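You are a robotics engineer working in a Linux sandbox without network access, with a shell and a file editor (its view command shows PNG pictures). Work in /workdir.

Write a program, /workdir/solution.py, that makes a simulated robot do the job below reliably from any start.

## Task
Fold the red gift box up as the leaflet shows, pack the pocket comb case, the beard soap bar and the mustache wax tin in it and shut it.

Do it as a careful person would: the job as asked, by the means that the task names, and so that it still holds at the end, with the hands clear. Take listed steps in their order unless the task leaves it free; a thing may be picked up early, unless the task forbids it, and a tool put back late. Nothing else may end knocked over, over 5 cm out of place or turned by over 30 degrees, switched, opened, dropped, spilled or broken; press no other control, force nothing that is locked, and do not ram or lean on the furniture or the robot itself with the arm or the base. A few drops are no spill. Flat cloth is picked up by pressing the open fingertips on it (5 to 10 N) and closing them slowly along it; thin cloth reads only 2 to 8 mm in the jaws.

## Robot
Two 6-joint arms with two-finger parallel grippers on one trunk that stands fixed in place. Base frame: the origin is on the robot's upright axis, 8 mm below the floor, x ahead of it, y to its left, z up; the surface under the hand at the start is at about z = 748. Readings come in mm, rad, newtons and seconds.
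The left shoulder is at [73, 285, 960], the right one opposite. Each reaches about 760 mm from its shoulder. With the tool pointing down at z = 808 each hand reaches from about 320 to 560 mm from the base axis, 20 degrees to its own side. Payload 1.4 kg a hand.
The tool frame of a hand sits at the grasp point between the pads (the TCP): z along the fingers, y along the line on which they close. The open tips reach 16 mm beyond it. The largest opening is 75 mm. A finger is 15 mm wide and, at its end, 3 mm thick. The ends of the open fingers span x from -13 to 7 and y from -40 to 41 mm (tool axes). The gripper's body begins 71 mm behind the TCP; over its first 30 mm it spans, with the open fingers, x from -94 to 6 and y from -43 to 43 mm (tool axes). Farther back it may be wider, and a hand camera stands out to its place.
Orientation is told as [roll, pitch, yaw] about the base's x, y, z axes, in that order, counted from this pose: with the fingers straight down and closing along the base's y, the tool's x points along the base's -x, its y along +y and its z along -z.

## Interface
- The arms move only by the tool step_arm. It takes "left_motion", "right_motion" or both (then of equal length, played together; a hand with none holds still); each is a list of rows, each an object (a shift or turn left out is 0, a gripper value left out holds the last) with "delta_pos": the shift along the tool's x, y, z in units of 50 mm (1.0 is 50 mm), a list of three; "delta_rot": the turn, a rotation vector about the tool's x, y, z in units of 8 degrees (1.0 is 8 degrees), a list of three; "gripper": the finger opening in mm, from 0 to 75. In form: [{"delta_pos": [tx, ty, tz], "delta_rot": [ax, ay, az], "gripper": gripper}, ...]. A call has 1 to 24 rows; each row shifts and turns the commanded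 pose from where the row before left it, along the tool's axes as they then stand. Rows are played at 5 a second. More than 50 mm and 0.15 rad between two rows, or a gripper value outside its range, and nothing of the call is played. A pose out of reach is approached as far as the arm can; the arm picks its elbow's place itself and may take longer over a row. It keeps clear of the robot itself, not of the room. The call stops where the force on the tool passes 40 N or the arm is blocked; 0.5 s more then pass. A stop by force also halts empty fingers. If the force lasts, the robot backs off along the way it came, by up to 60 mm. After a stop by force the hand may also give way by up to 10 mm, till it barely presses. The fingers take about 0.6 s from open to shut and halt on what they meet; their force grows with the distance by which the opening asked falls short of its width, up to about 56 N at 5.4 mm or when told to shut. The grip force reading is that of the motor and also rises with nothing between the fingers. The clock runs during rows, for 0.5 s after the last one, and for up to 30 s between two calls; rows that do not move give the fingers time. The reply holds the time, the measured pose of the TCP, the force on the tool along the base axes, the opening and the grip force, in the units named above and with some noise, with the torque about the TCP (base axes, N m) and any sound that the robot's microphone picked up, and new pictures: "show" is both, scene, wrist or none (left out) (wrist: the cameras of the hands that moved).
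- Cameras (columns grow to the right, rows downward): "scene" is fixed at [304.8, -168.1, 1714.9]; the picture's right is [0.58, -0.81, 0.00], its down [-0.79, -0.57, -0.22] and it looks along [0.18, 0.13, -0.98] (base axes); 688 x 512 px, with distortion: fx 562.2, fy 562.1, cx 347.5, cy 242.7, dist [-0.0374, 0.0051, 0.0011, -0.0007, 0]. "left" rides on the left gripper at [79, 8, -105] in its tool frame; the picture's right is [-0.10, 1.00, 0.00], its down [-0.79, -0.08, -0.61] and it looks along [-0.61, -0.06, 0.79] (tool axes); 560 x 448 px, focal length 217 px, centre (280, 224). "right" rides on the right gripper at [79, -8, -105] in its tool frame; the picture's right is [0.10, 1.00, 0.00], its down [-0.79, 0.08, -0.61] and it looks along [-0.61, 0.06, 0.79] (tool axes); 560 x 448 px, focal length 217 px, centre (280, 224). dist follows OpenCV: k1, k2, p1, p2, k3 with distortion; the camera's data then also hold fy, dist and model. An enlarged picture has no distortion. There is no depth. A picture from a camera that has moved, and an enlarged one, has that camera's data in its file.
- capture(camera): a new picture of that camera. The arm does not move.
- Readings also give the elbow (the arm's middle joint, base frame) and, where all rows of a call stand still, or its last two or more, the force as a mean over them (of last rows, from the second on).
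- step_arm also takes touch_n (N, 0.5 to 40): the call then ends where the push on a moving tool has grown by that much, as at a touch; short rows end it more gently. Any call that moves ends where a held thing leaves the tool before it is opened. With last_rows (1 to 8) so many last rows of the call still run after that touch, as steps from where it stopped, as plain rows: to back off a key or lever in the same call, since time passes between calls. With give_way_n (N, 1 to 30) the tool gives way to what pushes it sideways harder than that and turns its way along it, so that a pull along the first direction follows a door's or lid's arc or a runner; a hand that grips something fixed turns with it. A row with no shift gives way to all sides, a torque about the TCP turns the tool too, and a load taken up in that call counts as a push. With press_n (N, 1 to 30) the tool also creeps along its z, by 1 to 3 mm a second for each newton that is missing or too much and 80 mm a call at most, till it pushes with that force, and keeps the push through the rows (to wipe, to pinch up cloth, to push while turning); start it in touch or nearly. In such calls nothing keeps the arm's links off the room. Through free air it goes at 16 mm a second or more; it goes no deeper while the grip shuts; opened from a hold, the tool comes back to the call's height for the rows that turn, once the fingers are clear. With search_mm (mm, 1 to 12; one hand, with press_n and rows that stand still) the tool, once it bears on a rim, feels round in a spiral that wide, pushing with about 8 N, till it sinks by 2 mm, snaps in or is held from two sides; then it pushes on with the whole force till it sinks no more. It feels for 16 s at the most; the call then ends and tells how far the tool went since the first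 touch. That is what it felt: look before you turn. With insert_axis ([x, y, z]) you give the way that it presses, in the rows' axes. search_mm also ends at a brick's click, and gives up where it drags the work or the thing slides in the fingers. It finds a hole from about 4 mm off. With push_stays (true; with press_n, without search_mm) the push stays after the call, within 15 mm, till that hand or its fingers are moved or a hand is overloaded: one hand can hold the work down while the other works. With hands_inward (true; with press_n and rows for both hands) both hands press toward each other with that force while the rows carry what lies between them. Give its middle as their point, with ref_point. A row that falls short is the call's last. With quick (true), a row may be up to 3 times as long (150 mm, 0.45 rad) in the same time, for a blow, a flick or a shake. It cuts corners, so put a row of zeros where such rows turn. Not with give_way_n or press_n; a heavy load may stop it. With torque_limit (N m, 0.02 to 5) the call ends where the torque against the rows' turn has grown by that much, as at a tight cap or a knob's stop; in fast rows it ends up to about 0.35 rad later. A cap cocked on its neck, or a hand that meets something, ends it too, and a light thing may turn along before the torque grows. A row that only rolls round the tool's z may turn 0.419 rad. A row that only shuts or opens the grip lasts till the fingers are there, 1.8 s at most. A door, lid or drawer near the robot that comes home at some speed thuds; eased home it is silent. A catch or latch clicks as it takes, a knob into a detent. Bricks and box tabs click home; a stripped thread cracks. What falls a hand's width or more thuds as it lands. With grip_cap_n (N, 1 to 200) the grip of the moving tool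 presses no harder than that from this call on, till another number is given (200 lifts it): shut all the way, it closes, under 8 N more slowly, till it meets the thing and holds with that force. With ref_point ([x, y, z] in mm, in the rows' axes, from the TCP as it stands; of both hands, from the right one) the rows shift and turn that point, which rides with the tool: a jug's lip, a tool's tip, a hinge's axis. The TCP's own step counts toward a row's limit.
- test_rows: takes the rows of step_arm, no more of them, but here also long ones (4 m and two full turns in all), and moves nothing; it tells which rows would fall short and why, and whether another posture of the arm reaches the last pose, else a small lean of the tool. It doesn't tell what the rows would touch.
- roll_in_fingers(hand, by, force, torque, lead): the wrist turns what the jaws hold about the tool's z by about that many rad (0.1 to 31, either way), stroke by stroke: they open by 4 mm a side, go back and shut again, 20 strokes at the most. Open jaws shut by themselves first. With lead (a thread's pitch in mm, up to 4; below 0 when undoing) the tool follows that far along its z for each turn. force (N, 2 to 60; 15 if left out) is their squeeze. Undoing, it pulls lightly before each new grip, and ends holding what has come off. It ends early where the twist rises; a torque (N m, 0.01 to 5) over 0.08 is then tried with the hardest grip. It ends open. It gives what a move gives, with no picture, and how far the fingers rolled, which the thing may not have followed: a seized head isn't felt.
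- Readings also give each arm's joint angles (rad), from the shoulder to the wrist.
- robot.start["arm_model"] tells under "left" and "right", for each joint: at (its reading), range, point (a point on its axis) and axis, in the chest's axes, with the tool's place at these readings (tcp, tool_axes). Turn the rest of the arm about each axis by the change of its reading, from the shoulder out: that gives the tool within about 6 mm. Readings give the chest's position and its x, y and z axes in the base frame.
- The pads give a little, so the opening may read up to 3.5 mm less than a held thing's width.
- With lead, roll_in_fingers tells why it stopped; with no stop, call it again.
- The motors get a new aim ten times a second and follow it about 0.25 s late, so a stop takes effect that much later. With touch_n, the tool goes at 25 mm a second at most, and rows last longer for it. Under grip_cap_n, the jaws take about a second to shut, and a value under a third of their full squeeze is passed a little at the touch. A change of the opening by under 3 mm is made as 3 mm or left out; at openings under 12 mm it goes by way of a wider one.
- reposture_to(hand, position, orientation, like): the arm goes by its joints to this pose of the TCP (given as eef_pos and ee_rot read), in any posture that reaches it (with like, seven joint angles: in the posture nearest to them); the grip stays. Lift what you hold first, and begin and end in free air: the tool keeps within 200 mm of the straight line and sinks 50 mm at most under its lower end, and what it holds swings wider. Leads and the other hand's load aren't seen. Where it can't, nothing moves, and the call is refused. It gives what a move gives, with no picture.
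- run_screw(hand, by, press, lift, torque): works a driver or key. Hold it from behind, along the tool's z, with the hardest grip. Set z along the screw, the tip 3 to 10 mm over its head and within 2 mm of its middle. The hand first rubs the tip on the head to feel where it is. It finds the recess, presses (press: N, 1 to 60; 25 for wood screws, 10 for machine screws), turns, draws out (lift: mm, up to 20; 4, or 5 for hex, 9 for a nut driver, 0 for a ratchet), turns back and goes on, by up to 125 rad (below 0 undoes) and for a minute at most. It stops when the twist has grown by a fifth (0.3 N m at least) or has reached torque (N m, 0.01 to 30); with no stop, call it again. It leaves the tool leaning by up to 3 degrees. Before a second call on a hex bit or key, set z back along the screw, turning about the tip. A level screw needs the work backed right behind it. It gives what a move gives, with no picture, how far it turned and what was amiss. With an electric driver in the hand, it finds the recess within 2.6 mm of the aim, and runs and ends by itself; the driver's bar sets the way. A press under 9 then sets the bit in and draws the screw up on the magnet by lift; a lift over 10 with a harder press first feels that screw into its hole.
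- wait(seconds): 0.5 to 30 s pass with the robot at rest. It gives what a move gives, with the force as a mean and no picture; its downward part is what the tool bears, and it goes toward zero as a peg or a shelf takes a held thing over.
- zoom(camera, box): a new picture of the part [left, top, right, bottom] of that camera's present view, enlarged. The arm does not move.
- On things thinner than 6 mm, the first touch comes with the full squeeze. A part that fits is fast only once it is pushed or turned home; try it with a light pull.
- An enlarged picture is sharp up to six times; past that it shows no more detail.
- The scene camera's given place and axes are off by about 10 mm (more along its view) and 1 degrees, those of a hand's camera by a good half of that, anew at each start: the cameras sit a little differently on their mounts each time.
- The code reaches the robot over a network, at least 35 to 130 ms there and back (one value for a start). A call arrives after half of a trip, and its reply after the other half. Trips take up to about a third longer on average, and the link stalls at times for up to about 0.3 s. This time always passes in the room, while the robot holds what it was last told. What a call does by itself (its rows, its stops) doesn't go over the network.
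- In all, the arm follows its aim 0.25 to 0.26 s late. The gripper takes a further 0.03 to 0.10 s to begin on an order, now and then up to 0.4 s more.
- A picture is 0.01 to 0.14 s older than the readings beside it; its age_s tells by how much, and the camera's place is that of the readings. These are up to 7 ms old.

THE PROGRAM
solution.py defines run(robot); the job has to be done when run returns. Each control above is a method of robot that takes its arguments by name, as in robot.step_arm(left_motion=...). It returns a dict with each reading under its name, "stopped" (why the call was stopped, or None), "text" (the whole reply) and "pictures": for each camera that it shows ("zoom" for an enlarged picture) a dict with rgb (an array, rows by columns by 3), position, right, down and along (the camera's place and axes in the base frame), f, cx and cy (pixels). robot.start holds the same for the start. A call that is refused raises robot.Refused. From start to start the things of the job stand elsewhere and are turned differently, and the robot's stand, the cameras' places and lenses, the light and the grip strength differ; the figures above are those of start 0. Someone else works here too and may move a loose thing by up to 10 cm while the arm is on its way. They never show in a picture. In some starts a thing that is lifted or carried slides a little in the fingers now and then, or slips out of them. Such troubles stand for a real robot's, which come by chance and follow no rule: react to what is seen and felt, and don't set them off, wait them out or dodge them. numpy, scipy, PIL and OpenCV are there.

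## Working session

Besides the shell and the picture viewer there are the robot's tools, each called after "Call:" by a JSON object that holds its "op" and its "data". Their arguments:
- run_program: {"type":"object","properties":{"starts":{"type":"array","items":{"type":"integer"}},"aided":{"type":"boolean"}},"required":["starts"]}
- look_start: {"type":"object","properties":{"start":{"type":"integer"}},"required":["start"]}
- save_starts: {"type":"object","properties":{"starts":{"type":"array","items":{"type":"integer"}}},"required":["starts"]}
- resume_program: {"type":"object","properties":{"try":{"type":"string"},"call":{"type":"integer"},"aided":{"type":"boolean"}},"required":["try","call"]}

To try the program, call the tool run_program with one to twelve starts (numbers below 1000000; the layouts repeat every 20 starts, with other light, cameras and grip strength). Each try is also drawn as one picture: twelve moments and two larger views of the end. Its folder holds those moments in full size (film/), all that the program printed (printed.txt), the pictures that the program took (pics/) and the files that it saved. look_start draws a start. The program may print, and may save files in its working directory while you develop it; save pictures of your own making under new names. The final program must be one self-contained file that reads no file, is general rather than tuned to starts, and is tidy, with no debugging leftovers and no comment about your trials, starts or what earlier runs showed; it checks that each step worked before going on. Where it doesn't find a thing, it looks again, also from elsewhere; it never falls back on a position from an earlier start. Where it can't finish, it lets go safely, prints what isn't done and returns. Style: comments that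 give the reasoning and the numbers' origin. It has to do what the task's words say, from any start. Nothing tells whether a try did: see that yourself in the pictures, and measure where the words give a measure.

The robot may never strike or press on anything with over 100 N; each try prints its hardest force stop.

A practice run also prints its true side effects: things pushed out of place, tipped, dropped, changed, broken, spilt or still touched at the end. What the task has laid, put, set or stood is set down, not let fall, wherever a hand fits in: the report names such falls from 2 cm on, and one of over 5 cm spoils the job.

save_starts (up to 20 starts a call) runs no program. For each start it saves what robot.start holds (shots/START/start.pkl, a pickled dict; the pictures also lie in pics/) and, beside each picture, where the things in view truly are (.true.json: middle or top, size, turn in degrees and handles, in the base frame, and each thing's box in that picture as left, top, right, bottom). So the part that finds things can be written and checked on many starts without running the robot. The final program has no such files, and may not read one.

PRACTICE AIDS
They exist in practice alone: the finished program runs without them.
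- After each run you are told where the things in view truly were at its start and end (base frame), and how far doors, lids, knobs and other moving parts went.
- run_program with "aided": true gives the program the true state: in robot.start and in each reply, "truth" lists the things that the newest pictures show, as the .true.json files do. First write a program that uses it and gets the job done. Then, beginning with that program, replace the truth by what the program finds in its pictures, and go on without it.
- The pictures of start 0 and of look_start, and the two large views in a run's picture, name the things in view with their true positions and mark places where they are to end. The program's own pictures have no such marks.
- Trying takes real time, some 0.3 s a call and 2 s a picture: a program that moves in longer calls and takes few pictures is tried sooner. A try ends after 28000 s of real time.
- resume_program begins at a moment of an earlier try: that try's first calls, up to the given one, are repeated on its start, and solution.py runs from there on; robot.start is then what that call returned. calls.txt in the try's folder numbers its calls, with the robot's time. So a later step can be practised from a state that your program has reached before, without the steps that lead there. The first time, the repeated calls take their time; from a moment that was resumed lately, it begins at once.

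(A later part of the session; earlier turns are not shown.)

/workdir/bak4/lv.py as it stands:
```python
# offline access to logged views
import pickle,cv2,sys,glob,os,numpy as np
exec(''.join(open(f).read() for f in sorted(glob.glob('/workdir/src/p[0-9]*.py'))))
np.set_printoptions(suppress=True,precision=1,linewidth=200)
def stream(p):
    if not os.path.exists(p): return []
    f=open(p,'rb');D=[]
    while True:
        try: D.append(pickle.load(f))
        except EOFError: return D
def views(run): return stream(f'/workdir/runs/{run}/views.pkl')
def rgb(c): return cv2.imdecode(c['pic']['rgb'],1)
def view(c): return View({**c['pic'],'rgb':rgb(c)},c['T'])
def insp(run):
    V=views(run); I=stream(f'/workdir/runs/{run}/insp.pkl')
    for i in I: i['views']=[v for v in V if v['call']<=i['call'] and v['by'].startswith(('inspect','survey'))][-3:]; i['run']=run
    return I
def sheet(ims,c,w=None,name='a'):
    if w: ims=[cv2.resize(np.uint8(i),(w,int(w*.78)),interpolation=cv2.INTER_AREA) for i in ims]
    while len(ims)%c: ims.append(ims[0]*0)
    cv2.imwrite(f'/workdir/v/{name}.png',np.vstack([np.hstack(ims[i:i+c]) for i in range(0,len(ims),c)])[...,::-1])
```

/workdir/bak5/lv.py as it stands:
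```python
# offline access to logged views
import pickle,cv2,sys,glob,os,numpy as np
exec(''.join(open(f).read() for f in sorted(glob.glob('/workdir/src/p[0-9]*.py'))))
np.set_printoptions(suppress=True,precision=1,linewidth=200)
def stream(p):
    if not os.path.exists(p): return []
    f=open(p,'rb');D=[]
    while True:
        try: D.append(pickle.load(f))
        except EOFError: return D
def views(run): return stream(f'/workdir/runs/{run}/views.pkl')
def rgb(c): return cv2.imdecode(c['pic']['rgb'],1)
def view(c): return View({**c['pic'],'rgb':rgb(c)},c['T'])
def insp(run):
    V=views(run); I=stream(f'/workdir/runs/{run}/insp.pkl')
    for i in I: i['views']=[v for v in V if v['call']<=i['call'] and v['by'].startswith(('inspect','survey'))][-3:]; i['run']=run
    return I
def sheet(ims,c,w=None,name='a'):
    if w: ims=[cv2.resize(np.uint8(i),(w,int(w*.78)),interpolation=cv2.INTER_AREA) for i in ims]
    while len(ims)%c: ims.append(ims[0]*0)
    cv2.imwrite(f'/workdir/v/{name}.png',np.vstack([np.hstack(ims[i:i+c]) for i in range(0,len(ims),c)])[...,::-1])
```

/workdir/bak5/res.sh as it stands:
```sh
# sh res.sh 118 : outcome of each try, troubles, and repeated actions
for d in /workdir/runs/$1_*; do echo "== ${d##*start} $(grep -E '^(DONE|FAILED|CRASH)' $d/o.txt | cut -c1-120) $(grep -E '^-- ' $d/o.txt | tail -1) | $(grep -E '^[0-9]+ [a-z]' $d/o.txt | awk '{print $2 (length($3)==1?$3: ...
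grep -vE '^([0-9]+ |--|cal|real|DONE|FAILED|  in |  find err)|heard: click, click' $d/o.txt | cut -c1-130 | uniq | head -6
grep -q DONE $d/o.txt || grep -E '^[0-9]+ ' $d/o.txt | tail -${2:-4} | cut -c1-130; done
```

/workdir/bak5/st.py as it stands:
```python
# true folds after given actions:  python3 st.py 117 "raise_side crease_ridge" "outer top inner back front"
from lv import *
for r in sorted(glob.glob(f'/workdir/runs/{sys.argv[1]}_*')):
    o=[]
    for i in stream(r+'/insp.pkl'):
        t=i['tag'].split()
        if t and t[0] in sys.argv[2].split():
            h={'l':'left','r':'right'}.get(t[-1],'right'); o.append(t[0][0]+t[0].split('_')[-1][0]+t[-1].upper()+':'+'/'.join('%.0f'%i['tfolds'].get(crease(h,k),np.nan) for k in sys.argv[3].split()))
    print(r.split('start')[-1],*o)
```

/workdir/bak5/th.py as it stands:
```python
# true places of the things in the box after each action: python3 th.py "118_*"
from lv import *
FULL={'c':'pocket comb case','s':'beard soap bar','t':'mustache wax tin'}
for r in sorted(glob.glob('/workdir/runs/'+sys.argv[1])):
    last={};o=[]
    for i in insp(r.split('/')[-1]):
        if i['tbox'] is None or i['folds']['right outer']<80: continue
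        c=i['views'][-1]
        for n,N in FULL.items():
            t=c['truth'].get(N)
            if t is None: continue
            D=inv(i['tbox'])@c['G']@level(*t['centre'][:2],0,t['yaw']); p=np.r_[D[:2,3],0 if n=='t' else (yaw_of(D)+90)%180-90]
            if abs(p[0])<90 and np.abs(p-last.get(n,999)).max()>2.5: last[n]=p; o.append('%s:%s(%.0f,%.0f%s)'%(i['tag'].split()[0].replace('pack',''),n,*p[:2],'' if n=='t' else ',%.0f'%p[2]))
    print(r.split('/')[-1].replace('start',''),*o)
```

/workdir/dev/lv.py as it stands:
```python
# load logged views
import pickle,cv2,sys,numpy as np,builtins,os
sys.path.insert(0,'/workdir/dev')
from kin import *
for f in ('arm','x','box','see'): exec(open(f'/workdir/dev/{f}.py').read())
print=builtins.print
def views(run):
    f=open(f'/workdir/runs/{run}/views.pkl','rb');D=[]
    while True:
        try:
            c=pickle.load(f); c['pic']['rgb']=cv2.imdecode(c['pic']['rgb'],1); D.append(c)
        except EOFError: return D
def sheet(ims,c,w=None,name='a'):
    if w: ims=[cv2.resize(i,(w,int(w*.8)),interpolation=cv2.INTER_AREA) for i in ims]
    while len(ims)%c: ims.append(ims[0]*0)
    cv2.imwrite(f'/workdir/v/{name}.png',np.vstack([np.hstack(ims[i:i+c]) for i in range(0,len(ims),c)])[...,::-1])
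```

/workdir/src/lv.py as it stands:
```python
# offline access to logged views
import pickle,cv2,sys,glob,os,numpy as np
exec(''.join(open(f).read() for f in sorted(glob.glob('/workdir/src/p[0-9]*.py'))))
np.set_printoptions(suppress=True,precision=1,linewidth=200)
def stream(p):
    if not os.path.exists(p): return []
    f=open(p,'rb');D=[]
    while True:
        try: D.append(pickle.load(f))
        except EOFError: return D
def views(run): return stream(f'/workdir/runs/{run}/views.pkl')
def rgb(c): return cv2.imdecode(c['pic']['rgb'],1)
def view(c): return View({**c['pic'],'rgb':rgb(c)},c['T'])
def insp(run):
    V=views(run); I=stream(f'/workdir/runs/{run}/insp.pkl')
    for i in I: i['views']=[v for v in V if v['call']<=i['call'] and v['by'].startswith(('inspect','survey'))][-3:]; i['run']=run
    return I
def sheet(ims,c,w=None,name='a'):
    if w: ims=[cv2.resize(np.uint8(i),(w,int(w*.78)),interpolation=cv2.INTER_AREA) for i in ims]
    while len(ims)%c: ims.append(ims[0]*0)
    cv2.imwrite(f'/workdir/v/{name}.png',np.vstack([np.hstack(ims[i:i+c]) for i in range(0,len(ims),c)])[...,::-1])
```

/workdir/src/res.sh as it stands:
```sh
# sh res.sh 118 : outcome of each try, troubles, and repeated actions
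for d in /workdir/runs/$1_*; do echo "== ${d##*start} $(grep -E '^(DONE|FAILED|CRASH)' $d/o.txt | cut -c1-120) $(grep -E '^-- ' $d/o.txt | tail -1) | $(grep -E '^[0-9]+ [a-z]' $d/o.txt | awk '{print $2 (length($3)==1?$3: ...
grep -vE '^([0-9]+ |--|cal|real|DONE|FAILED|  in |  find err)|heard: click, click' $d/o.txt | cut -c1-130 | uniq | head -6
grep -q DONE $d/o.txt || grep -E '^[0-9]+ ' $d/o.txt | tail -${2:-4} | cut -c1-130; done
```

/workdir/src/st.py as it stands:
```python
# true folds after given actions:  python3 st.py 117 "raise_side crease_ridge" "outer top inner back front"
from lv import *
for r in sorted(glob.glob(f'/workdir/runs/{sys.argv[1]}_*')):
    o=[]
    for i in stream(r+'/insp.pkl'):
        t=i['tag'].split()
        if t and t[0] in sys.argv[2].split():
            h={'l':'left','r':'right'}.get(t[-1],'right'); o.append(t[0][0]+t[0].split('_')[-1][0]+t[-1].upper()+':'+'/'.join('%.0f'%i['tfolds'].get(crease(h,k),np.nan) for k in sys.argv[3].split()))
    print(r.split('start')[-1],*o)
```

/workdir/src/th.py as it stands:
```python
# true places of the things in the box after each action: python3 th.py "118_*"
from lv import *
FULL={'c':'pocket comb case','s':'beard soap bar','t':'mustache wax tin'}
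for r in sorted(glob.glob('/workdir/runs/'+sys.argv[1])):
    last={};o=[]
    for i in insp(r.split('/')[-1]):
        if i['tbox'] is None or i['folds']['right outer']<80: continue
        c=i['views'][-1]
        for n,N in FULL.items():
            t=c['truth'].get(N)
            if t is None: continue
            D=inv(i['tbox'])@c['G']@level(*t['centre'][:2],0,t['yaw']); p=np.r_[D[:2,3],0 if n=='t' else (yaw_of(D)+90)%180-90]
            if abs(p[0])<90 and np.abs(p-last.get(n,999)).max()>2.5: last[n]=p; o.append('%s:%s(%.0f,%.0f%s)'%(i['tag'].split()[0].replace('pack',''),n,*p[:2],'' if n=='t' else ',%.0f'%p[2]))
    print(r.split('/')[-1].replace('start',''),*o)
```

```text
truly, parts that move: red gift box left front ear turns from 90 (shut) to 0 (open) degrees: -0 at the start, -34.3 to 156 on the way, 89.6 at the end; red gift box left outer wall turns from 90 (shut) to 0 (open) degrees: -0 at the start, -0 to 90.5 on the way, 89.6 at the end; red gift box right back ear turns from 90 (shut) to 0 (open) degrees: 0 at the start, -28.9 to 157.2 on the way, 89.5 at the end; red gift box left wall top turns from 90 (shut) to 0 (open) degrees: 0 at the start, -0.9 to 98.2 on the way, 94.7 at the end; red gift box front wall turns from 90 (shut) to 0 (open) degrees: 0 at the start, 0 to 154.4 on the way, 89.3 at the end; red gift box right inner wall turns from 90 (shut) to 0 (open) degrees: 0 at the start, 0 to 107.1 on the way, 84.3 at the end; red gift box right lid wing turns from 90 (shut) to 0 (open) degrees: 0 at the start, 0 to 151.8 on the way, 89.7 at the end; red gift box left inner wall turns from 90 (shut) to 0 (open) degrees: 0 at the start, 0 to 110.7 on the way, 84.6 at the end

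start 46: the program ran to its end; ended at 1834 s after 1064 calls; force stops 0; side effects: none; picture: runs/122_start46/film.png
truly, at the start (base frame, mm): red gift box middle [292.0, -52.0, 732.0], turned -46.0 degrees; pocket comb case middle [551.0, -173.0, 739.0], turned 141.0 degrees; red gift box inside top [295.0, -49.0, 733.0], turned -46.0 degrees; beard soap bar middle [529.0, -365.0, 741.0], turned -5.0 degrees; mustache wax tin middle [248.0, 356.0, 740.0], turned -156.0 degrees; red gift box left back ear middle [276.0, 85.0, 732.0], turned to 0.0 degrees (shut 90.0, open 0.0); red gift box left outer wall middle [211.0, 33.0, 732.0], turned to -0.0 degrees (shut 90.0, open 0.0); red gift box left wall top middle [189.0, 55.0, 732.0], turned to 0.0 degrees (shut 90.0, open 0.0); red gift box back wall middle [354.0, 7.0, 732.0], turned to -0.0 degrees (shut 90.0, open 0.0); red gift box left inner wall middle [168.0, 77.0, 732.0], turned to 0.0 degrees (shut 90.0, open 0.0); red gift box left lid wing middle [345.0, 139.0, 732.0], turned to 0.0 degrees (shut 90.0, open 0.0); red gift box lid middle [414.0, 65.0, 732.0], turned to -0.0 degrees (shut 90.0, open 0.0); red gift box left front ear middle [156.0, -30.0, 732.0], turned to -0.0 degrees (shut 90.0, open 0.0); red gift box right front ear middle [309.0, -190.0, 732.0], turned to -0.0 degrees (shut 90.0, open 0.0); red gift box front wall middle [231.0, -111.0, 732.0], turned to 0.0 degrees (shut 90.0, open 0.0); red gift box right inner wall middle [417.0, -182.0, 732.0], turned to 0.0 degrees (shut 90.0, open 0.0)
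truly, at the end (base frame, mm): red gift box middle [387.0, -10.0, 732.0], turned -94.0 degrees; pocket comb case middle [358.0, -21.0, 741.0], turned -99.0 degrees; red gift box inside top [391.0, -10.0, 733.0], turned -94.0 degrees; beard soap bar middle [408.0, -40.0, 743.0], turned 87.0 degrees; red gift box right wall top middle [380.0, -96.0, 791.0], turned to 87.8 degrees (shut 90.0, open 0.0); red gift box left wall top middle [393.0, 76.0, 790.0], turned to 96.4 degrees (shut 90.0, open 0.0); red gift box right outer wall middle [380.0, -98.0, 762.0], turned to 89.6 degrees (shut 90.0, open 0.0); red gift box right inner wall middle [380.0, -93.0, 762.0], turned to 92.0 degrees (shut 90.0, open 0.0); red gift box right lid wing middle [380.0, -89.0, 767.0], turned to 91.7 degrees (shut 90.0, open 0.0); red gift box left outer wall middle [393.0, 78.0, 762.0], turned to 89.6 degrees (shut 90.0, open 0.0); red gift box left inner wall middle [393.0, 73.0, 761.0], turned to 83.7 degrees (shut 90.0, open 0.0); red gift box left lid wing middle [392.0, 68.0, 767.0], turned to 93.5 degrees (shut 90.0, open 0.0); red gift box right back ear middle [411.0, -98.0, 759.0], turned to 89.5 degrees (shut 90.0, open 0.0); red gift box left back ear middle [424.0, 73.0, 759.0], turned to 89.5 degrees (shut 90.0, open 0.0); red gift box lid middle [387.0, -10.0, 788.0], turned to 91.0 degrees (shut 90.0, open 0.0); red gift box front wall middle [330.0, -6.0, 761.0], turned to 89.2 degrees (shut 90.0, open 0.0)
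truly, parts that move: red gift box left back ear turns from 90 (shut) to 0 (open) degrees: 0 at the start, -27.6 to 158.2 on the way, 89.5 at the end; red gift box left outer wall turns from 90 (shut) to 0 (open) degrees: -0 at the start, -0 to 90.5 on the way, 89.6 at the end; red gift box left wall top turns from 90 (shut) to 0 (open) degrees: 0 at the start, -0.9 to 100.5 on the way, 96.4 at the end; red gift box back wall turns from 90 (shut) to 0 (open) degrees: -0 at the start, -0 to 152.3 on the way, 91.2 at the end; red gift box left inner wall turns from 90 (shut) to 0 (open) degrees: 0 at the start, 0 to 102.9 on the way, 83.7 at the end; red gift box left lid wing turns from 90 (shut) to 0 (open) degrees: 0 at the start, -0.2 to 158.1 on the way, 93.5 at the end; red gift box lid turns from 90 (shut) to 0 (open) degrees: -0 at the start, -3.7 to 91 on the way, 91 at the end; red gift box left front ear turns from 90 (shut) to 0 (open) degrees: -0 at the start, -32.5 to 160 on the way, 89.5 at the end

start 47: the program ran to its end; ended at 1948 s after 1080 calls; force stops 0; side effects: none; picture: runs/122_start47/film.png
truly, at the start (base frame, mm): red gift box middle [339.0, 69.0, 744.0], turned -112.0 degrees; pocket comb case middle [513.0, -251.0, 751.0], turned -8.0 degrees; red gift box inside top [342.0, 67.0, 745.0], turned -112.0 degrees; beard soap bar middle [342.0, -277.0, 752.0], turned -62.0 degrees; mustache wax tin middle [469.0, 218.0, 753.0], turned -138.0 degrees; red gift box front wall middle [260.0, 101.0, 744.0], turned to -0.0 degrees (shut 90.0, open 0.0); red gift box left front ear middle [304.0, 203.0, 744.0], turned to -0.0 degrees (shut 90.0, open 0.0); red gift box left outer wall middle [383.0, 177.0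, 744.0], turned to -0.0 degrees (shut 90.0, open 0.0); red gift box right back ear middle [374.0, -65.0, 744.0], turned to 0.0 degrees (shut 90.0, open 0.0); red gift box right inner wall middle [270.0, -98.0, 744.0], turned to -0.0 degrees (shut 90.0, open 0.0); red gift box left wall top middle [395.0, 206.0, 744.0], turned to 0.0 degrees (shut 90.0, open 0.0); red gift box right wall top middle [282.0, -69.0, 744.0], turned to -0.0 degrees (shut 90.0, open 0.0); red gift box right lid wing middle [458.0, -90.0, 744.0], turned to 0.0 degrees (shut 90.0, open 0.0); red gift box back wall middle [417.0, 36.0, 744.0], turned to 0.0 degrees (shut 90.0, open 0.0); red gift box right outer wall middle [294.0, -40.0, 744.0], turned to -0.0 degrees (shut 90.0, open 0.0); red gift box left inner wall middle [407.0, 235.0, 744.0], turned to 0.0 degrees (shut 90.0, open 0.0)
truly, at the end (base frame, mm): red gift box middle [391.0, -1.0, 744.0], turned -87.0 degrees; pocket comb case middle [363.0, -13.0, 753.0], turned 89.0 degrees; red gift box inside top [395.0, -1.0, 745.0], turned -87.0 degrees; mustache wax tin middle [410.0, 43.0, 754.0], turned -46.0 degrees; red gift box left wall top middle [387.0, 85.0, 802.0], turned to 95.5 degrees (shut 90.0, open 0.0); red gift box right wall top middle [394.0, -87.0, 802.0], turned to 87.8 degrees (shut 90.0, open 0.0); red gift box left front ear middle [355.0, 84.0, 772.0], turned to 89.6 degrees (shut 90.0, open 0.0); red gift box left outer wall middle [386.0, 87.0, 773.0], turned to 89.6 degrees (shut 90.0, open 0.0); red gift box left inner wall middle [387.0, 83.0, 773.0], turned to 84.5 degrees (shut 90.0, open 0.0); red gift box left lid wing middle [386.0, 77.0, 778.0], turned to 93.9 degrees (shut 90.0, open 0.0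); red gift box right outer wall middle [395.0, -89.0, 773.0], turned to 89.6 degrees (shut 90.0, open 0.0); red gift box right inner wall middle [394.0, -85.0, 773.0], turned to 92.1 degrees (shut 90.0, open 0.0); red gift box right lid wing middle [393.0, -79.0, 778.0], turned to 94.6 degrees (shut 90.0, open 0.0); red gift box left back ear middle [417.0, 86.0, 771.0], turned to 89.7 degrees (shut 90.0, open 0.0); red gift box right back ear middle [425.0, -86.0, 771.0], turned to 89.5 degrees (shut 90.0, open 0.0); red gift box lid middle [391.0, -1.0, 800.0], turned to 91.1 degrees (shut 90.0, open 0.0)
truly, parts that move: red gift box front wall turns from 90 (shut) to 0 (open) degrees: -0 at the start, -0 to 153.8 on the way, 89.3 at the end; red gift box left front ear turns from 90 (shut) to 0 (open) degrees: -0 at the start, -31.2 to 157.9 on the way, 89.6 at the end; red gift box left outer wall turns from 90 (shut) to 0 (open) degrees: -0 at the start, -0.1 to 90.5 on the way, 89.6 at the end; red gift box right back ear turns from 90 (shut) to 0 (open) degrees: 0 at the start, -31.3 to 158.7 on the way, 89.5 at the end; red gift box right inner wall turns from 90 (shut) to 0 (open) degrees: -0 at the start, -0 to 108.4 on the way, 92.1 at the end; red gift box left wall top turns from 90 (shut) to 0 (open) degrees: 0 at the start, -0.9 to 102.5 on the way, 95.5 at the end; red gift box right wall top turns from 90 (shut) to 0 (open) degrees: -0 at the start, -0.2 to 103.1 on the way, 87.8 at the end; red gift box right lid wing turns from 90 (shut) to 0 (open) degrees: 0 at the start, -3 to 159.8 on the way, 94.6 at the end

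start 49: the program ran to its end; ended at 1821 s after 1060 calls; force stops 0; side effects: none; picture: runs/122_start49/film.png
truly, at the start (base frame, mm): red gift box middle [417.0, 44.0, 751.0], turned -138.0 degrees; pocket comb case middle [534.0, -263.0, 758.0], turned 2.0 degrees; red gift box inside top [420.0, 41.0, 752.0], turned -138.0 degrees; beard soap bar middle [413.0, -228.0, 759.0], turned 131.0 degrees; mustache wax tin middle [418.0, 331.0, 759.0], turned 18.0 degrees; red gift box right lid wing middle [455.0, -151.0, 751.0], turned to 0.0 degrees (shut 90.0, open 0.0); red gift box right back ear middle [391.0, -92.0, 751.0], turned to 0.0 degrees (shut 90.0, open 0.0); red gift box front wall middle [361.0, 107.0, 751.0], turned to 0.0 degrees (shut 90.0, open 0.0); red gift box right inner wall middle [283.0, -76.0, 751.0], turned to 0.0 degrees (shut 90.0, open 0.0); red gift box right front ear middle [279.0, 33.0, 751.0], turned to -0.0 degrees (shut 90.0, open 0.0); red gift box right wall top middle [306.0, -55.0, 751.0], turned to 0.0 degrees (shut 90.0, open 0.0); red gift box right outer wall middle [330.0, -34.0, 751.0], turned to -0.0 degrees (shut 90.0, open 0.0); red gift box left front ear middle [444.0, 180.0, 751.0], turned to -0.0 degrees (shut 90.0, open 0.0); red gift box lid middle [530.0, -82.0, 751.0], turned to -0.0 degrees (shut 90.0, open 0.0); red gift box back wall middle [474.0, -20.0, 751.0], turned to -0.0 degrees (shut 90.0, open 0.0); red gift box tuck flap middle [584.0, -142.0, 751.0], turned to -0.0 degrees (shut 90.0, open 0.0)
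truly, at the end (base frame, mm): red gift box middle [384.0, -8.0, 751.0], turned -92.0 degrees; pocket comb case middle [352.0, -19.0, 760.0], turned 86.0 degrees; red gift box inside top [388.0, -8.0, 752.0], turned -92.0 degrees; mustache wax tin middle [412.0, 33.0, 761.0], turned 76.0 degrees; red gift box right wall top middle [381.0, -94.0, 808.0], turned to 95.2 degrees (shut 90.0, open 0.0); red gift box left wall top middle [387.0, 79.0, 808.0], turned to 95.1 degrees (shut 90.0, open 0.0); red gift box right front ear middle [349.0, -93.0, 778.0], turned to 89.5 degrees (shut 90.0, open 0.0); red gift box right outer wall middle [381.0, -96.0, 780.0], turned to 89.6 degrees (shut 90.0, open 0.0); red gift box left front ear middle [355.0, 80.0, 778.0], turned to 89.5 degrees (shut 90.0, open 0.0); red gift box right inner wall middle [381.0, -91.0, 780.0], turned to 84.1 degrees (shut 90.0, open 0.0); red gift box right lid wing middle [380.0, -86.0, 785.0], turned to 94.7 degrees (shut 90.0, open 0.0); red gift box left outer wall middle [387.0, 81.0, 780.0], turned to 89.6 degrees (shut 90.0, open 0.0); red gift box left inner wall middle [387.0, 76.0, 780.0], turned to 84.2 degrees (shut 90.0, open 0.0); red gift box right back ear middle [412.0, -95.0, 778.0], turned to 89.5 degrees (shut 90.0, open 0.0); red gift box left back ear middle [418.0, 77.0, 778.0], turned to 89.5 degrees (shut 90.0, open 0.0); red gift box lid middle [384.0, -8.0, 807.0], turned to 91.1 degrees (shut 90.0, open 0.0)
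truly, parts that move: red gift box right lid wing turns from 90 (shut) to 0 (open) degrees: 0 at the start, 0 to 160.2 on the way, 94.7 at the end; red gift box right back ear turns from 90 (shut) to 0 (open) degrees: 0 at the start, -28.7 to 161.8 on the way, 89.5 at the end; red gift box front wall turns from 90 (shut) to 0 (open) degrees: 0 at the start, 0 to 156.7 on the way, 89.3 at the end; red gift box right inner wall turns from 90 (shut) to 0 (open) degrees: 0 at the start, -0.4 to 110.5 on the way, 84.1 at the end; red gift box right front ear turns from 90 (shut) to 0 (open) degrees: -0 at the start, -44.5 to 157.7 on the way, 89.5 at the end; red gift box right wall top turns from 90 (shut) to 0 (open) degrees: 0 at the start, -0.6 to 103.5 on the way, 95.2 at the end; red gift box right outer wall turns from 90 (shut) to 0 (open) degrees: -0 at the start, -2.3 to 90.6 on the way, 89.6 at the end; red gift box left front ear turns from 90 (shut) to 0 (open) degrees: -0 at the start, -43.5 to 157 on the way, 89.5 at the end

start 51: the program ran to its end; ended at 1862 s after 1071 calls; force stops 0; side effects: none; picture: runs/122_start51/film.png
truly, at the start (base frame, mm): red gift box middle [309.0, -145.0, 735.0], turned -131.0 degrees; pocket comb case middle [465.0, -308.0, 743.0], turned -64.0 degrees; red gift box inside top [312.0, -147.0, 736.0], turned -131.0 degrees; beard soap bar middle [317.0, -315.0, 745.0], turned 86.0 degrees; mustache wax tin middle [392.0, 194.0, 742.0], turned 111.0 degrees; red gift box left front ear middle [319.0, -7.0, 735.0], turned to -0.0 degrees (shut 90.0, open 0.0); red gift box right lid wing middle [371.0, -333.0, 734.0], turned to -0.0 degrees (shut 90.0, open 0.0); red gift box front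 wall middle [245.0, -89.0, 735.0], turned to 0.0 degrees (shut 90.0, open 0.0); red gift box left outer wall middle [386.0, -56.0, 735.0], turned to -0.0 degrees (shut 90.0, open 0.0); red gift box right back ear middle [299.0, -283.0, 734.0], turned to -0.0 degrees (shut 90.0, open 0.0); red gift box left wall top middle [407.0, -32.0, 735.0], turned to -0.0 degrees (shut 90.0, open 0.0); red gift box left inner wall middle [427.0, -9.0, 735.0], turned to -0.0 degrees (shut 90.0, open 0.0); red gift box lid middle [436.0, -255.0, 734.0], turned to 0.0 degrees (shut 90.0, open 0.0); red gift box tuck flap middle [497.0, -308.0, 734.0], turned to -0.0 degrees (shut 90.0, open 0.0); red gift box back wall middle [373.0, -200.0, 734.0], turned to -0.0 degrees (shut 90.0, open 0.0); red gift box right wall top middle [211.0, -257.0, 734.0], turned to 0.0 degrees (shut 90.0, open 0.0)
truly, at the end (base frame, mm): red gift box middle [390.0, 10.0, 734.0], turned -91.0 degrees; pocket comb case middle [359.0, -5.0, 743.0], turned 86.0 degrees; mustache wax tin middle [409.0, 51.0, 744.0], turned -158.0 degrees; red gift box left wall top middle [391.0, 96.0, 792.0], turned to 95.5 degrees (shut 90.0, open 0.0); red gift box left front ear middle [359.0, 96.0, 762.0], turned to 89.5 degrees (shut 90.0, open 0.0); red gift box right wall top middle [389.0, -76.0, 793.0], turned to 87.9 degrees (shut 90.0, open 0.0); red gift box left outer wall middle [391.0, 98.0, 764.0], turned to 89.6 degrees (shut 90.0, open 0.0); red gift box left lid wing middle [390.0, 90.0, 769.0], turned to 90.9 degrees (shut 90.0, open 0.0); red gift box left inner wall middle [391.0, 94.0, 764.0], turned to 84.4 degrees (shut 90.0, open 0.0); red gift box right outer wall middle [389.0, -79.0,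 764.0], turned to 89.6 degrees (shut 90.0, open 0.0); red gift box left back ear middle [421.0, 96.0, 761.0], turned to 89.5 degrees (shut 90.0, open 0.0); red gift box right lid wing middle [388.0, -69.0, 769.0], turned to 92.8 degrees (shut 90.0, open 0.0); red gift box lid middle [390.0, 10.0, 790.0], turned to 91.1 degrees (shut 90.0, open 0.0); red gift box front wall middle [333.0, 11.0, 763.0], turned to 89.3 degrees (shut 90.0, open 0.0); red gift box tuck flap middle [335.0, 11.0, 762.0], turned to 88.5 degrees (shut 90.0, open 0.0); red gift box back wall middle [445.0, 9.0, 764.0], turned to 91.1 degrees (shut 90.0, open 0.0)
truly, parts that move: red gift box left front ear turns from 90 (shut) to 0 (open) degrees: -0 at the start, -32.8 to 157.1 on the way, 89.5 at the end; red gift box right lid wing turns from 90 (shut) to 0 (open) degrees: -0 at the start, -0 to 157 on the way, 92.8 at the end; red gift box front wall turns from 90 (shut) to 0 (open) degrees: 0 at the start, 0 to 153.7 on the way, 89.3 at the end; red gift box left outer wall turns from 90 (shut) to 0 (open) degrees: -0 at the start, -0.3 to 90.5 on the way, 89.6 at the end; red gift box right back ear turns from 90 (shut) to 0 (open) degrees: -0 at the start, -27.5 to 161.1 on the way, 89.5 at the end; red gift box left wall top turns from 90 (shut) to 0 (open) degrees: -0 at the start, -0.6 to 99.5 on the way, 95.5 at the end; red gift box left inner wall turns from 90 (shut) to 0 (open) degrees: -0 at the start, -0.5 to 105.5 on the way, 84.4 at the end; red gift box lid turns from 90 (shut) to 0 (open) degrees: 0 at the start, -2.8 to 91.1 on the way, 91.1 at the end

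start 52: the program ran to its end; ended at 1730 s after 1030 calls; force stops 0; side effects: none; picture: runs/122_start52/film.png
truly, at the start (base frame, mm): red gift box middle [315.0, -67.0, 733.0], turned -98.0 degrees; pocket comb case middle [261.0, -258.0, 742.0], turned -108.0 degrees; red gift box inside top [319.0, -68.0, 734.0], turned -98.0 degrees; beard soap bar middle [401.0, -245.0, 741.0], turned 18.0 degrees; mustache wax tin middle [325.0, 319.0, 741.0], turned -61.0 degrees; red gift box left front ear middle [247.0, 54.0, 733.0], turned to -0.0 degrees (shut 90.0, open 0.0); red gift box left outer wall middle [331.0, 49.0, 733.0], turned to -0.0 degrees (shut 90.0, open 0.0); red gift box left wall top middle [335.0, 80.0, 733.0], turned to 0.0 degrees (shut 90.0, open 0.0); red gift box front wall middle [231.0, -55.0, 733.0], turned to 0.0 degrees (shut 90.0, open 0.0); red gift box left inner wall middle [340.0, 111.0, 733.0], turned to 0.0 degrees (shut 90.0, open 0.0); red gift box left back ear middle [413.0, 31.0, 733.0], turned to 0.0 degrees (shut 90.0, open 0.0); red gift box back wall middle [399.0, -79.0, 733.0], turned to -0.0 degrees (shut 90.0, open 0.0); red gift box right front ear middle [217.0, -165.0, 733.0], turned to -0.0 degrees (shut 90.0, open 0.0); red gift box right outer wall middle [299.0, -183.0, 733.0], turned to -0.0 degrees (shut 90.0, open 0.0); red gift box right wall top middle [294.0, -214.0, 733.0], turned to -0.0 degrees (shut 90.0, open 0.0); red gift box right inner wall middle [290.0, -245.0, 733.0], turned to -0.0 degrees (shut 90.0, open 0.0)
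truly, at the end (base frame, mm): red gift box middle [383.0, -11.0, 733.0], turned -88.0 degrees; red gift box inside top [387.0, -11.0, 734.0], turned -88.0 degrees; mustache wax tin middle [403.0, 37.0, 743.0], turned 1.0 degrees; red gift box right wall top middle [385.0, -97.0, 791.0], turned to 88.3 degrees (shut 90.0, open 0.0); red gift box left wall top middle [380.0, 75.0, 790.0], turned to 94.7 degrees (shut 90.0, open 0.0); red gift box right outer wall middle [385.0, -99.0, 762.0], turned to 89.6 degrees (shut 90.0, open 0.0); red gift box right lid wing middle [384.0, -90.0, 767.0], turned to 92.8 degrees (shut 90.0, open 0.0); red gift box left outer wall middle [380.0, 78.0, 762.0], turned to 89.6 degrees (shut 90.0, open 0.0); red gift box right back ear middle [416.0, -96.0, 760.0], turned to 89.5 degrees (shut 90.0, open 0.0); red gift box left inner wall middle [380.0, 72.0, 762.0], turned to 84.5 degrees (shut 90.0, open 0.0); red gift box left lid wing middle [379.0, 67.0, 767.0], turned to 94.3 degrees (shut 90.0, open 0.0); red gift box left back ear middle [411.0, 76.0, 760.0], turned to 89.7 degrees (shut 90.0, open 0.0); red gift box lid middle [383.0, -11.0, 789.0], turned to 91.1 degrees (shut 90.0, open 0.0); red gift box front wall middle [326.0, -13.0, 761.0], turned to 89.3 degrees (shut 90.0, open 0.0); red gift box tuck flap middle [328.0, -13.0, 760.0], turned to 88.4 degrees (shut 90.0, open 0.0); red gift box back wall middle [438.0, -9.0, 762.0], turned to 91.0 degrees (shut 90.0, open 0.0)
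truly, parts that move: red gift box left front ear turns from 90 (shut) to 0 (open) degrees: -0 at the start, -38 to 157.8 on the way, 89.6 at the end; red gift box left outer wall turns from 90 (shut) to 0 (open) degrees: -0 at the start, -0 to 90.5 on the way, 89.6 at the end; red gift box left wall top turns from 90 (shut) to 0 (open) degrees: 0 at the start, -1.4 to 99.6 on the way, 94.7 at the end; red gift box front wall turns from 90 (shut) to 0 (open) degrees: 0 at the start, 0 to 155.3 on the way, 89.3 at the end; red gift box left inner wall turns from 90 (shut) to 0 (open) degrees: 0 at the start, 0 to 108 on the way, 84.5 at the end; red gift box left back ear turns from 90 (shut) to 0 (open) degrees: 0 at the start, -27.5 to 159.9 on the way, 89.7 at the end; red gift box back wall turns from 90 (shut) to 0 (open) degrees: -0 at the start, -0 to 152.6 on the way, 91 at the end; red gift box right front ear turns from 90 (shut) to 0 (open) degrees: -0 at the start, -39.3 to 156.8 on the way, 89.5 at the end

start 54: the program ran to its end; ended at 539 s after 366 calls; force stops 3, the hardest at 48 N; side effects: none; picture: runs/122_start54/film.png
truly, at the start (base frame, mm): red gift box middle [298.0, -159.0, 744.0], turned -97.0 degrees; pocket comb case middle [478.0, -444.0, 751.0], turned 73.0 degrees; red gift box inside top [302.0, -160.0, 745.0], turned -97.0 degrees; beard soap bar middle [292.0, -422.0, 752.0], turned 68.0 degrees; mustache wax tin middle [326.0, 195.0, 752.0], turned -111.0 degrees; red gift box left wall top middle [315.0, -11.0, 744.0], turned to 0.0 degrees (shut 90.0, open 0.0); red gift box left inner wall middle [318.0, 19.0, 744.0], turned to 0.0 degrees (shut 90.0, open 0.0); red gift box left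 outer wall middle [311.0, -42.0, 744.0], turned to -0.0 degrees (shut 90.0, open 0.0); red gift box left front ear middle [228.0, -40.0, 744.0], turned to -0.0 degrees (shut 90.0, open 0.0); red gift box left back ear middle [393.0, -59.0, 744.0], turned to 0.0 degrees (shut 90.0, open 0.0); red gift box front wall middle [214.0, -149.0, 744.0], turned to 0.0 degrees (shut 90.0, open 0.0); red gift box right inner wall middle [278.0, -338.0, 744.0], turned to 0.0 degrees (shut 90.0, open 0.0); red gift box right wall top middle [281.0, -307.0, 744.0], turned to 0.0 degrees (shut 90.0, open 0.0); red gift box right outer wall middle [285.0, -276.0, 744.0], turned to -0.0 degrees (shut 90.0, open 0.0); red gift box back wall middle [383.0, -169.0, 744.0], turned to -0.0 degrees (shut 90.0, open 0.0); red gift box right back ear middle [368.0, -278.0, 744.0], turned to 0.0 degrees (shut 90.0, open 0.0)
truly, at the end (base frame, mm): red gift box middle [372.0, -15.0, 744.0], turned -87.0 degrees; pocket comb case middle [478.0, -444.0, 751.0], turned 73.0 degrees; red gift box inside top [376.0, -15.0, 745.0], turned -87.0 degrees; beard soap bar middle [240.0, -433.0, 752.0], turned 67.0 degrees; mustache wax tin middle [407.0, 368.0, 752.0], turned -80.0 degrees; red gift box right inner wall middle [381.0, -195.0, 744.0], turned to -0.0 degrees (shut 90.0, open 0.0); red gift box right wall top middle [379.0, -164.0, 744.0], turned to 0.9 degrees (shut 90.0, open 0.0); red gift box left inner wall middle [363.0, 164.0, 744.0], turned to 0.0 degrees (shut 90.0, open 0.0); red gift box right front ear middle [294.0, -130.0, 744.0], turned to 0.1 degrees (shut 90.0, open 0.0); red gift box right outer wall middle [378.0, -133.0, 744.0], turned to -0.0 degrees (shut 90.0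, open 0.0); red gift box left wall top middle [364.0, 133.0, 744.0], turned to 0.0 degrees (shut 90.0, open 0.0); red gift box right back ear middle [457.0, -122.0, 757.0], turned to 0.0 degrees (shut 90.0, open 0.0); red gift box left front ear middle [283.0, 91.0, 748.0], turned to 10.1 degrees (shut 90.0, open 0.0); red gift box left outer wall middle [366.0, 102.0, 744.0], turned to 0.0 degrees (shut 90.0, open 0.0); red gift box left back ear middle [443.0, 98.0, 762.0], turned to 13.7 degrees (shut 90.0, open 0.0); red gift box right lid wing middle [534.0, -109.0, 798.0], turned to 0.0 degrees (shut 90.0, open 0.0)
truly, parts that move: red gift box left wall top turns from 90 (shut) to 0 (open) degrees: 0 at the start, -0.1 to 0 on the way, 0 at the end; red gift box left inner wall turns from 90 (shut) to 0 (open) degrees: 0 at the start, 0 to 0.1 on the way, 0 at the end; red gift box left outer wall turns from 90 (shut) to 0 (open) degrees: -0 at the start, -0 to -0 on the way, 0 at the end; red gift box left front ear turns from 90 (shut) to 0 (open) degrees: -0 at the start, -0 to 10.2 on the way, 10.1 at the end; red gift box left back ear turns from 90 (shut) to 0 (open) degrees: 0 at the start, 0 to 68.2 on the way, 13.7 at the end; red gift box front wall turns from 90 (shut) to 0 (open) degrees: 0 at the start, 0 to 0.1 on the way, 0 at the end; red gift box right inner wall turns from 90 (shut) to 0 (open) degrees: 0 at the start, 0 to 0.2 on the way, -0 at the end; red gift box right wall top turns from 90 (shut) to 0 (open) degrees: 0 at the start, -0.2 to 1.2 on the way, 0.9 at the end

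start 58: the program ran to its end; ended at 1902 s after 1183 calls; force stops 1, the hardest at 40 N; side effects: none; picture: runs/122_start58/film.png
truly, at the start (base frame, mm): red gift box middle [250.0, -29.0, 735.0], turned -68.0 degrees; pocket comb case middle [489.0, -248.0, 742.0], turned 133.0 degrees; red gift box inside top [254.0, -27.0, 736.0], turned -68.0 degrees; beard soap bar middle [195.0, -217.0, 745.0], turned -118.0 degrees; mustache wax tin middle [349.0, 313.0, 743.0], turned 2.0 degrees; red gift box right inner wall middle [317.0, -196.0, 735.0], turned to 0.0 degrees (shut 90.0, open 0.0); red gift box right wall top middle [306.0, -167.0, 735.0], turned to 0.0 degrees (shut 90.0, open 0.0); red gift box right outer wall middle [294.0, -138.0, 735.0], turned to -0.0 degrees (shut 90.0, open 0.0); red gift box right back ear middle [369.0, -101.0, 735.0], turned to 0.0 degrees (shut 90.0, open 0.0); red gift box right front ear middle [214.0, -163.0, 735.0], turned to -0.0 degrees (shut 90.0, open 0.0); red gift box left back ear middle [287.0, 105.0, 735.0], turned to 0.0 degrees (shut 90.0, open 0.0); red gift box left outer wall middle [207.0, 80.0, 735.0], turned to -0.0 degrees (shut 90.0, open 0.0); red gift box right lid wing middle [446.0, -60.0, 735.0], turned to 0.0 degrees (shut 90.0, open 0.0); red gift box back wall middle [329.0, 3.0, 735.0], turned to -0.0 degrees (shut 90.0, open 0.0); red gift box left wall top middle [195.0, 109.0, 735.0], turned to -0.0 degrees (shut 90.0, open 0.0); red gift box left inner wall middle [183.0, 138.0, 735.0], turned to 0.0 degrees (shut 90.0, open 0.0)
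truly, at the end (base frame, mm): red gift box middle [390.0, -7.0, 735.0], turned -92.0 degrees; pocket comb case middle [369.0, -15.0, 744.0], turned -93.0 degrees; red gift box inside top [394.0, -7.0, 736.0], turned -92.0 degrees; mustache wax tin middle [414.0, 40.0, 745.0], turned 60.0 degrees; red gift box right wall top middle [387.0, -93.0, 794.0], turned to 88.1 degrees (shut 90.0, open 0.0); red gift box left wall top middle [392.0, 80.0, 793.0], turned to 95.0 degrees (shut 90.0, open 0.0); red gift box right outer wall middle [387.0, -95.0, 765.0], turned to 89.6 degrees (shut 90.0, open 0.0); red gift box right lid wing middle [386.0, -86.0, 770.0], turned to 92.1 degrees (shut 90.0, open 0.0); red gift box left outer wall middle [392.0, 82.0, 765.0], turned to 89.6 degrees (shut 90.0, open 0.0); red gift box left lid wing middle [391.0, 74.0, 770.0], turned to 89.8 degrees (shut 90.0, open 0.0); red gift box left inner wall middle [392.0, 77.0, 765.0], turned to 84.3 degrees (shut 90.0, open 0.0); red gift box right back ear middle [418.0, -94.0, 762.0], turned to 89.5 degrees (shut 90.0, open 0.0); red gift box left back ear middle [423.0, 79.0, 762.0], turned to 89.5 degrees (shut 90.0, open 0.0); red gift box lid middle [390.0, -7.0, 791.0], turned to 91.0 degrees (shut 90.0, open 0.0); red gift box front wall middle [333.0, -5.0, 764.0], turned to 89.3 degrees (shut 90.0, open 0.0); red gift box tuck flap middle [335.0, -5.0, 763.0], turned to 88.5 degrees (shut 90.0, open 0.0)
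truly, parts that move: red gift box right inner wall turns from 90 (shut) to 0 (open) degrees: 0 at the start, -0.2 to 103.6 on the way, 91.7 at the end; red gift box right wall top turns from 90 (shut) to 0 (open) degrees: 0 at the start, -0.3 to 103.2 on the way, 88.1 at the end; red gift box right outer wall turns from 90 (shut) to 0 (open) degrees: -0 at the start, -1.8 to 90.5 on the way, 89.6 at the end; red gift box right back ear turns from 90 (shut) to 0 (open) degrees: 0 at the start, -29.9 to 161.1 on the way, 89.5 at the end; red gift box right front ear turns from 90 (shut) to 0 (open) degrees: -0 at the start, -37.1 to 156.5 on the way, 89.5 at the end; red gift box left back ear turns from 90 (shut) to 0 (open) degrees: 0 at the start, -27.6 to 158 on the way, 89.5 at the end; red gift box left outer wall turns from 90 (shut) to 0 (open) degrees: -0 at the start, -0.1 to 90.5 on the way, 89.6 at the end; red gift box right lid wing turns from 90 (shut) to 0 (open) degrees: 0 at the start, -1.9 to 155.6 on the way, 92.1 at the end
```

```bash
cd /workdir/src; export OMP_NUM_THREADS=1; sh res.sh 122; python3 th.py "122*"
```

```text
== 42 FAILED 821 Failure('could not latch the right side') ['fold_right_side:2022', 'fold_side:2014', 'until:1924'] -- fold_left_side 664 | latch_sidelx2 latch_siderx4 
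782 latch_side r Ri=78(106) Ro=93 Rt=106(73)
794 latch_side r Ri=70(105) Ro=92 Rt=113(73)
808 latch_side r sh0.72 Ri=64(105) Ro=92 Rt=119(73)
821 latch_side r sh0.70 Rfe=86 Ri=80(105) Ro=93 Rt=104(73)
== 43 DONE -- shut_lid 1183 | put_asidesx2 dragx6 packsx2 
move the soap bar aside: the soap bar had to be drawn within reach
  !! 960 pack:7 stopped in row 17 (right hand): the held thing left the tool
pack the soap bar: stopped in row 17 (right hand): the held thing left the tool; the commanded pose is now the measured one
== 45 DONE -- shut_lid 1082 | latch_siderx2 
== 46 DONE -- shut_lid 1063 | packwx3 
pack the wax tin: the wax tin had to be drawn within reach
  !! 876 pack:7 stopped in row 16 (left hand): the held thing left the tool
pack the wax tin: stopped in row 16 (left hand): the held thing left the tool; the commanded pose is now the measured one
== 47 DONE -- shut_lid 1079 | 
== 49 DONE -- shut_lid 1059 | latch_sidelx2 latch_siderx2 
== 51 DONE -- shut_lid 1070 | 
== 52 DONE -- shut_lid 1029 | 
== 54 FAILED 365 Failure('could not fold the left front_ear') ['lift_front_wall:1994', 'lift_wall:1988', 'bend:1941', 'until:1 -- lift_back_wall 240 | pop_earlx6 
move the soap bar aside: the soap bar is no longer where it was
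  !! 289 stroke:3 left hand out of reach, approached as far as the arm can: row 5 (row 5: the arm would meet the robot's body; sho
fold the left front_ear: a pose was out of reach
  !! 299 hold_flat:5 stopped in row 3 (right hand): the force on the tool passed its limit at 41 N (the readings are from after th
fold the left front_ear: stopped in row 3 (right hand): the force on the tool passed its limit at 41 N (the readings are from afte
  !! 319 stroke:3 left hand out of reach, approached as far as the arm can: row 4 (row 4: the arm would meet the robot's body; sho
326 pop_ear l f mv[ 53 -20   0] Lfe=11
334 pop_ear l f mv[-41  17   0] Lfe=10
357 pop_ear l f mv[ 49 -21   0] Lfe=11
365 pop_ear l f mv[-47  19   1] Lfe=10
== 58 DONE -- shut_lid 1182 | put_asidesx2 pop_earrx2 latch_sidelx2 packwx2 
move the soap bar aside: the soap bar had to be drawn within reach
  !! 199 stroke:3 stopped in row 11 (left hand): the force on the tool passed its limit at 40 N (the readings are from after the s
fold the right back_ear: stopped in row 11 (left hand): the force on the tool passed its limit at 40 N (the readings are from afte
  !! 975 pack:6 stopped in row 4 (left hand): the held thing left the tool
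pack the wax tin: stopped in row 4 (left hand): the held thing left the tool; the commanded pose is now the measured one
122_42
122_43 :c(13,-27,2) :s(29,25,1) :t(-44,23)
122_45 :c(11,-27,-2) :s(24,23,1) :c(7,-29,-3) :t(-43,25)
122_46 :c(12,-28,-4) :s(28,23,1) :t(-44,22)
122_47 :c(13,-21,-2) :c(13,-28,-3) :s(29,25,1) :t(-43,22)
122_49 :c(14,-28,1) :c(13,-31,-2) :s(24,21,-0) :s(20,19,2) :t(-41,27)
122_51 :c(16,-26,-1) :c(15,-31,-4) :s(28,24,0) :s(34,26,5) :t(-42,20)
122_52 :c(14,-22,-1) :c(13,-27,-3) :s(25,25,1) :s(28,26,2) :t(-47,20)
122_54
122_58 :c(11,-27,-7) :s(26,23,1) :t(-47,22) ease_inward:c(10,-21,-1)
```

```bash
cd /workdir/runs; grep -E 'heard|latch|Rfe|Rbe|raise_side r|stand_' 122_start42/o.txt | cut -c1-120; awk '$1>745 && $1<795' 122_start42/trace.txt | grep -E 'roll_side|bear_down|crease' | sed 's/box\[[^]]*\]//' | cut -c1-120 | tail -24; cd ../src; OMP_NUM_THREADS=1 python3 st.py 122 latch_side "outer top inner front back"
```

```text
182 pop_ear r b Rbe=38
209 raise_wall r b b=38 Rbe=39
234 flatten_ear r b Rbe=12
337 pop_ear r f Rfe=36
368 raise_wall r f f=38 Rfe=37
393 flatten_ear r f Rfe=11
409 stand_back r b=91 Lbe=-13 Rbe=4
427 stand_front r f=90 Lfe=-1(-13) Rfe=-3
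-- stand_long_walls 427
446 fold_back_ear r b=82 Lfe=-1(-13) Rbe=95
472 fold_front_ear r Lfe=1(-13) Rfe=93
541 stand_back r mv[ 0 -4 -1] b=92
650 latch_side l Li=105(93) Lo=91 Lt=84
  !! 658 bear_down:1 heard: click, click
664 latch_side l Lfe=81(90) Li=93(84) Lo=91 Lt=94
731 raise_side r Ri=3(10) Ro=47 Rt=37(32)
782 latch_side r Ri=78(106) Ro=93 Rt=106(73)
794 latch_side r Ri=70(105) Ro=92 Rt=113(73)
808 latch_side r sh0.72 Ri=64(105) Ro=92 Rt=119(73)
821 latch_side r sh0.70 Rfe=86 Ri=80(105) Ro=93 Rt=104(73)
FAILED 821 Failure('could not latch the right side') ['fold_right_side:2022', 'fold_side:2014', 'until:1924']
748 crease_ridge:15 R[63.1 -9.5 54.3] g0 F[ 2  1 17] 
749 crease_ridge:15 R[63.3 -9.5 52.9] g0 F[ 2  0 21] 
750 crease_ridge:16 
752 crease_ridge:17 R[144.7  -8.8  73.6] g0 F[-1  1  0]  Ro=52 Rt=56
754 roll_side:16 R[135.2  -2.7  94.7] g74 F[1 1 1] 
758 roll_side:17 R[103.2  -4.6  60.1] g74 F[-1  0 -2]  Ro=49
759 roll_side:19 R[65.6 -6.  67.7] g74 F[1 1 0]  Ro=88
760 roll_side:21 R[71.5 -3.2 57.4] g50 F[1 0 1]  Ro=90 Rt=61
761 roll_side:21 R[67.9 -1.6 47.9] g50 F[ 0 -1 -1]  Ri=14 Rt=81
762 roll_side:21 R[67.4 -1.1 40.8] g43 F[ 2 -1  0]  Ri=18 Rt=97
763 roll_side:21 R[70.   0.5 33.2] g34 F[ 1 -1  2]  Ri=31 Rt=103
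764 roll_side:21 R[73.1  1.6 27.1] g28 F[1 0 1]  Ri=44
765 roll_side:24 R[75.7  0.3 19. ] g24 F[ 2 -1  2]  Rbe=92 Rfe=91 Ri=56
766 roll_side:26 R[76.4 -0.2 19.1] g20 F[1 1 2]  Ri=66 Rt=98
768 roll_side:26 R[79.3  0.7 19.8] g14 F[-1  1 -2]  Ri=90 Rt=80
770 roll_side:26 R[81.2  0.2 20.9] g9 F[-2  1 -1]  Ri=104 Rt=74
771 roll_side:27 R[83.3 -2.  20.1] g6 F[-1  0  0]  Rbe=90 Rfe=90 Ri=109 Rt=71
772 roll_side:28 R[83.3 -2.  20.1] g6 F[-1  1 -1] 
773 roll_side:30 R[82.4 -3.9 17.5] g6 F[-1 -2  9] 
774 roll_side:30 R[82.4 -3.8 17.2] g6 F[ 1 -2 12] 
775 roll_side:31 R[63.5 -3.1 16. ] g50 F[2 0 0]  Ri=106 Rt=73
776 roll_side:34 R[130.5  -6.5  98.6] g74 F[-1 -1 -1] 
788 bear_down:1 R[69.9 -9.9 61.2] g0 F[ 0 -2  5] 
789 bear_down:4 R[ 70.5 -10.6  56.2] g0 F[ 1 -1 19] 
42 lsL:90/86/93/87/90 lsL:90/97/84/87/90 lsR:90/73/106/88/90 lsR:90/73/105/88/90 lsR:90/73/105/88/90 lsR:90/73/105/88/90
43 lsL:90/88/92/88/89 lsR:90/88/92/89/89
45 lsL:90/88/92/88/89 lsR:90/86/93/88/88 lsR:90/96/84/89/89
46 lsL:90/89/92/87/89 lsR:90/88/92/89/89
47 lsL:90/88/92/87/90 lsR:90/88/92/89/90
49 lsL:90/84/95/88/89 lsL:90/95/84/88/89 lsR:90/86/93/88/88 lsR:90/96/84/89/89
51 lsL:90/88/92/89/89 lsR:90/88/92/89/89
52 lsL:90/88/92/88/89 lsR:90/88/92/89/89
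54
58 lsL:90/87/93/90/88 lsL:90/95/85/90/88 lsR:90/88/92/89/89
```

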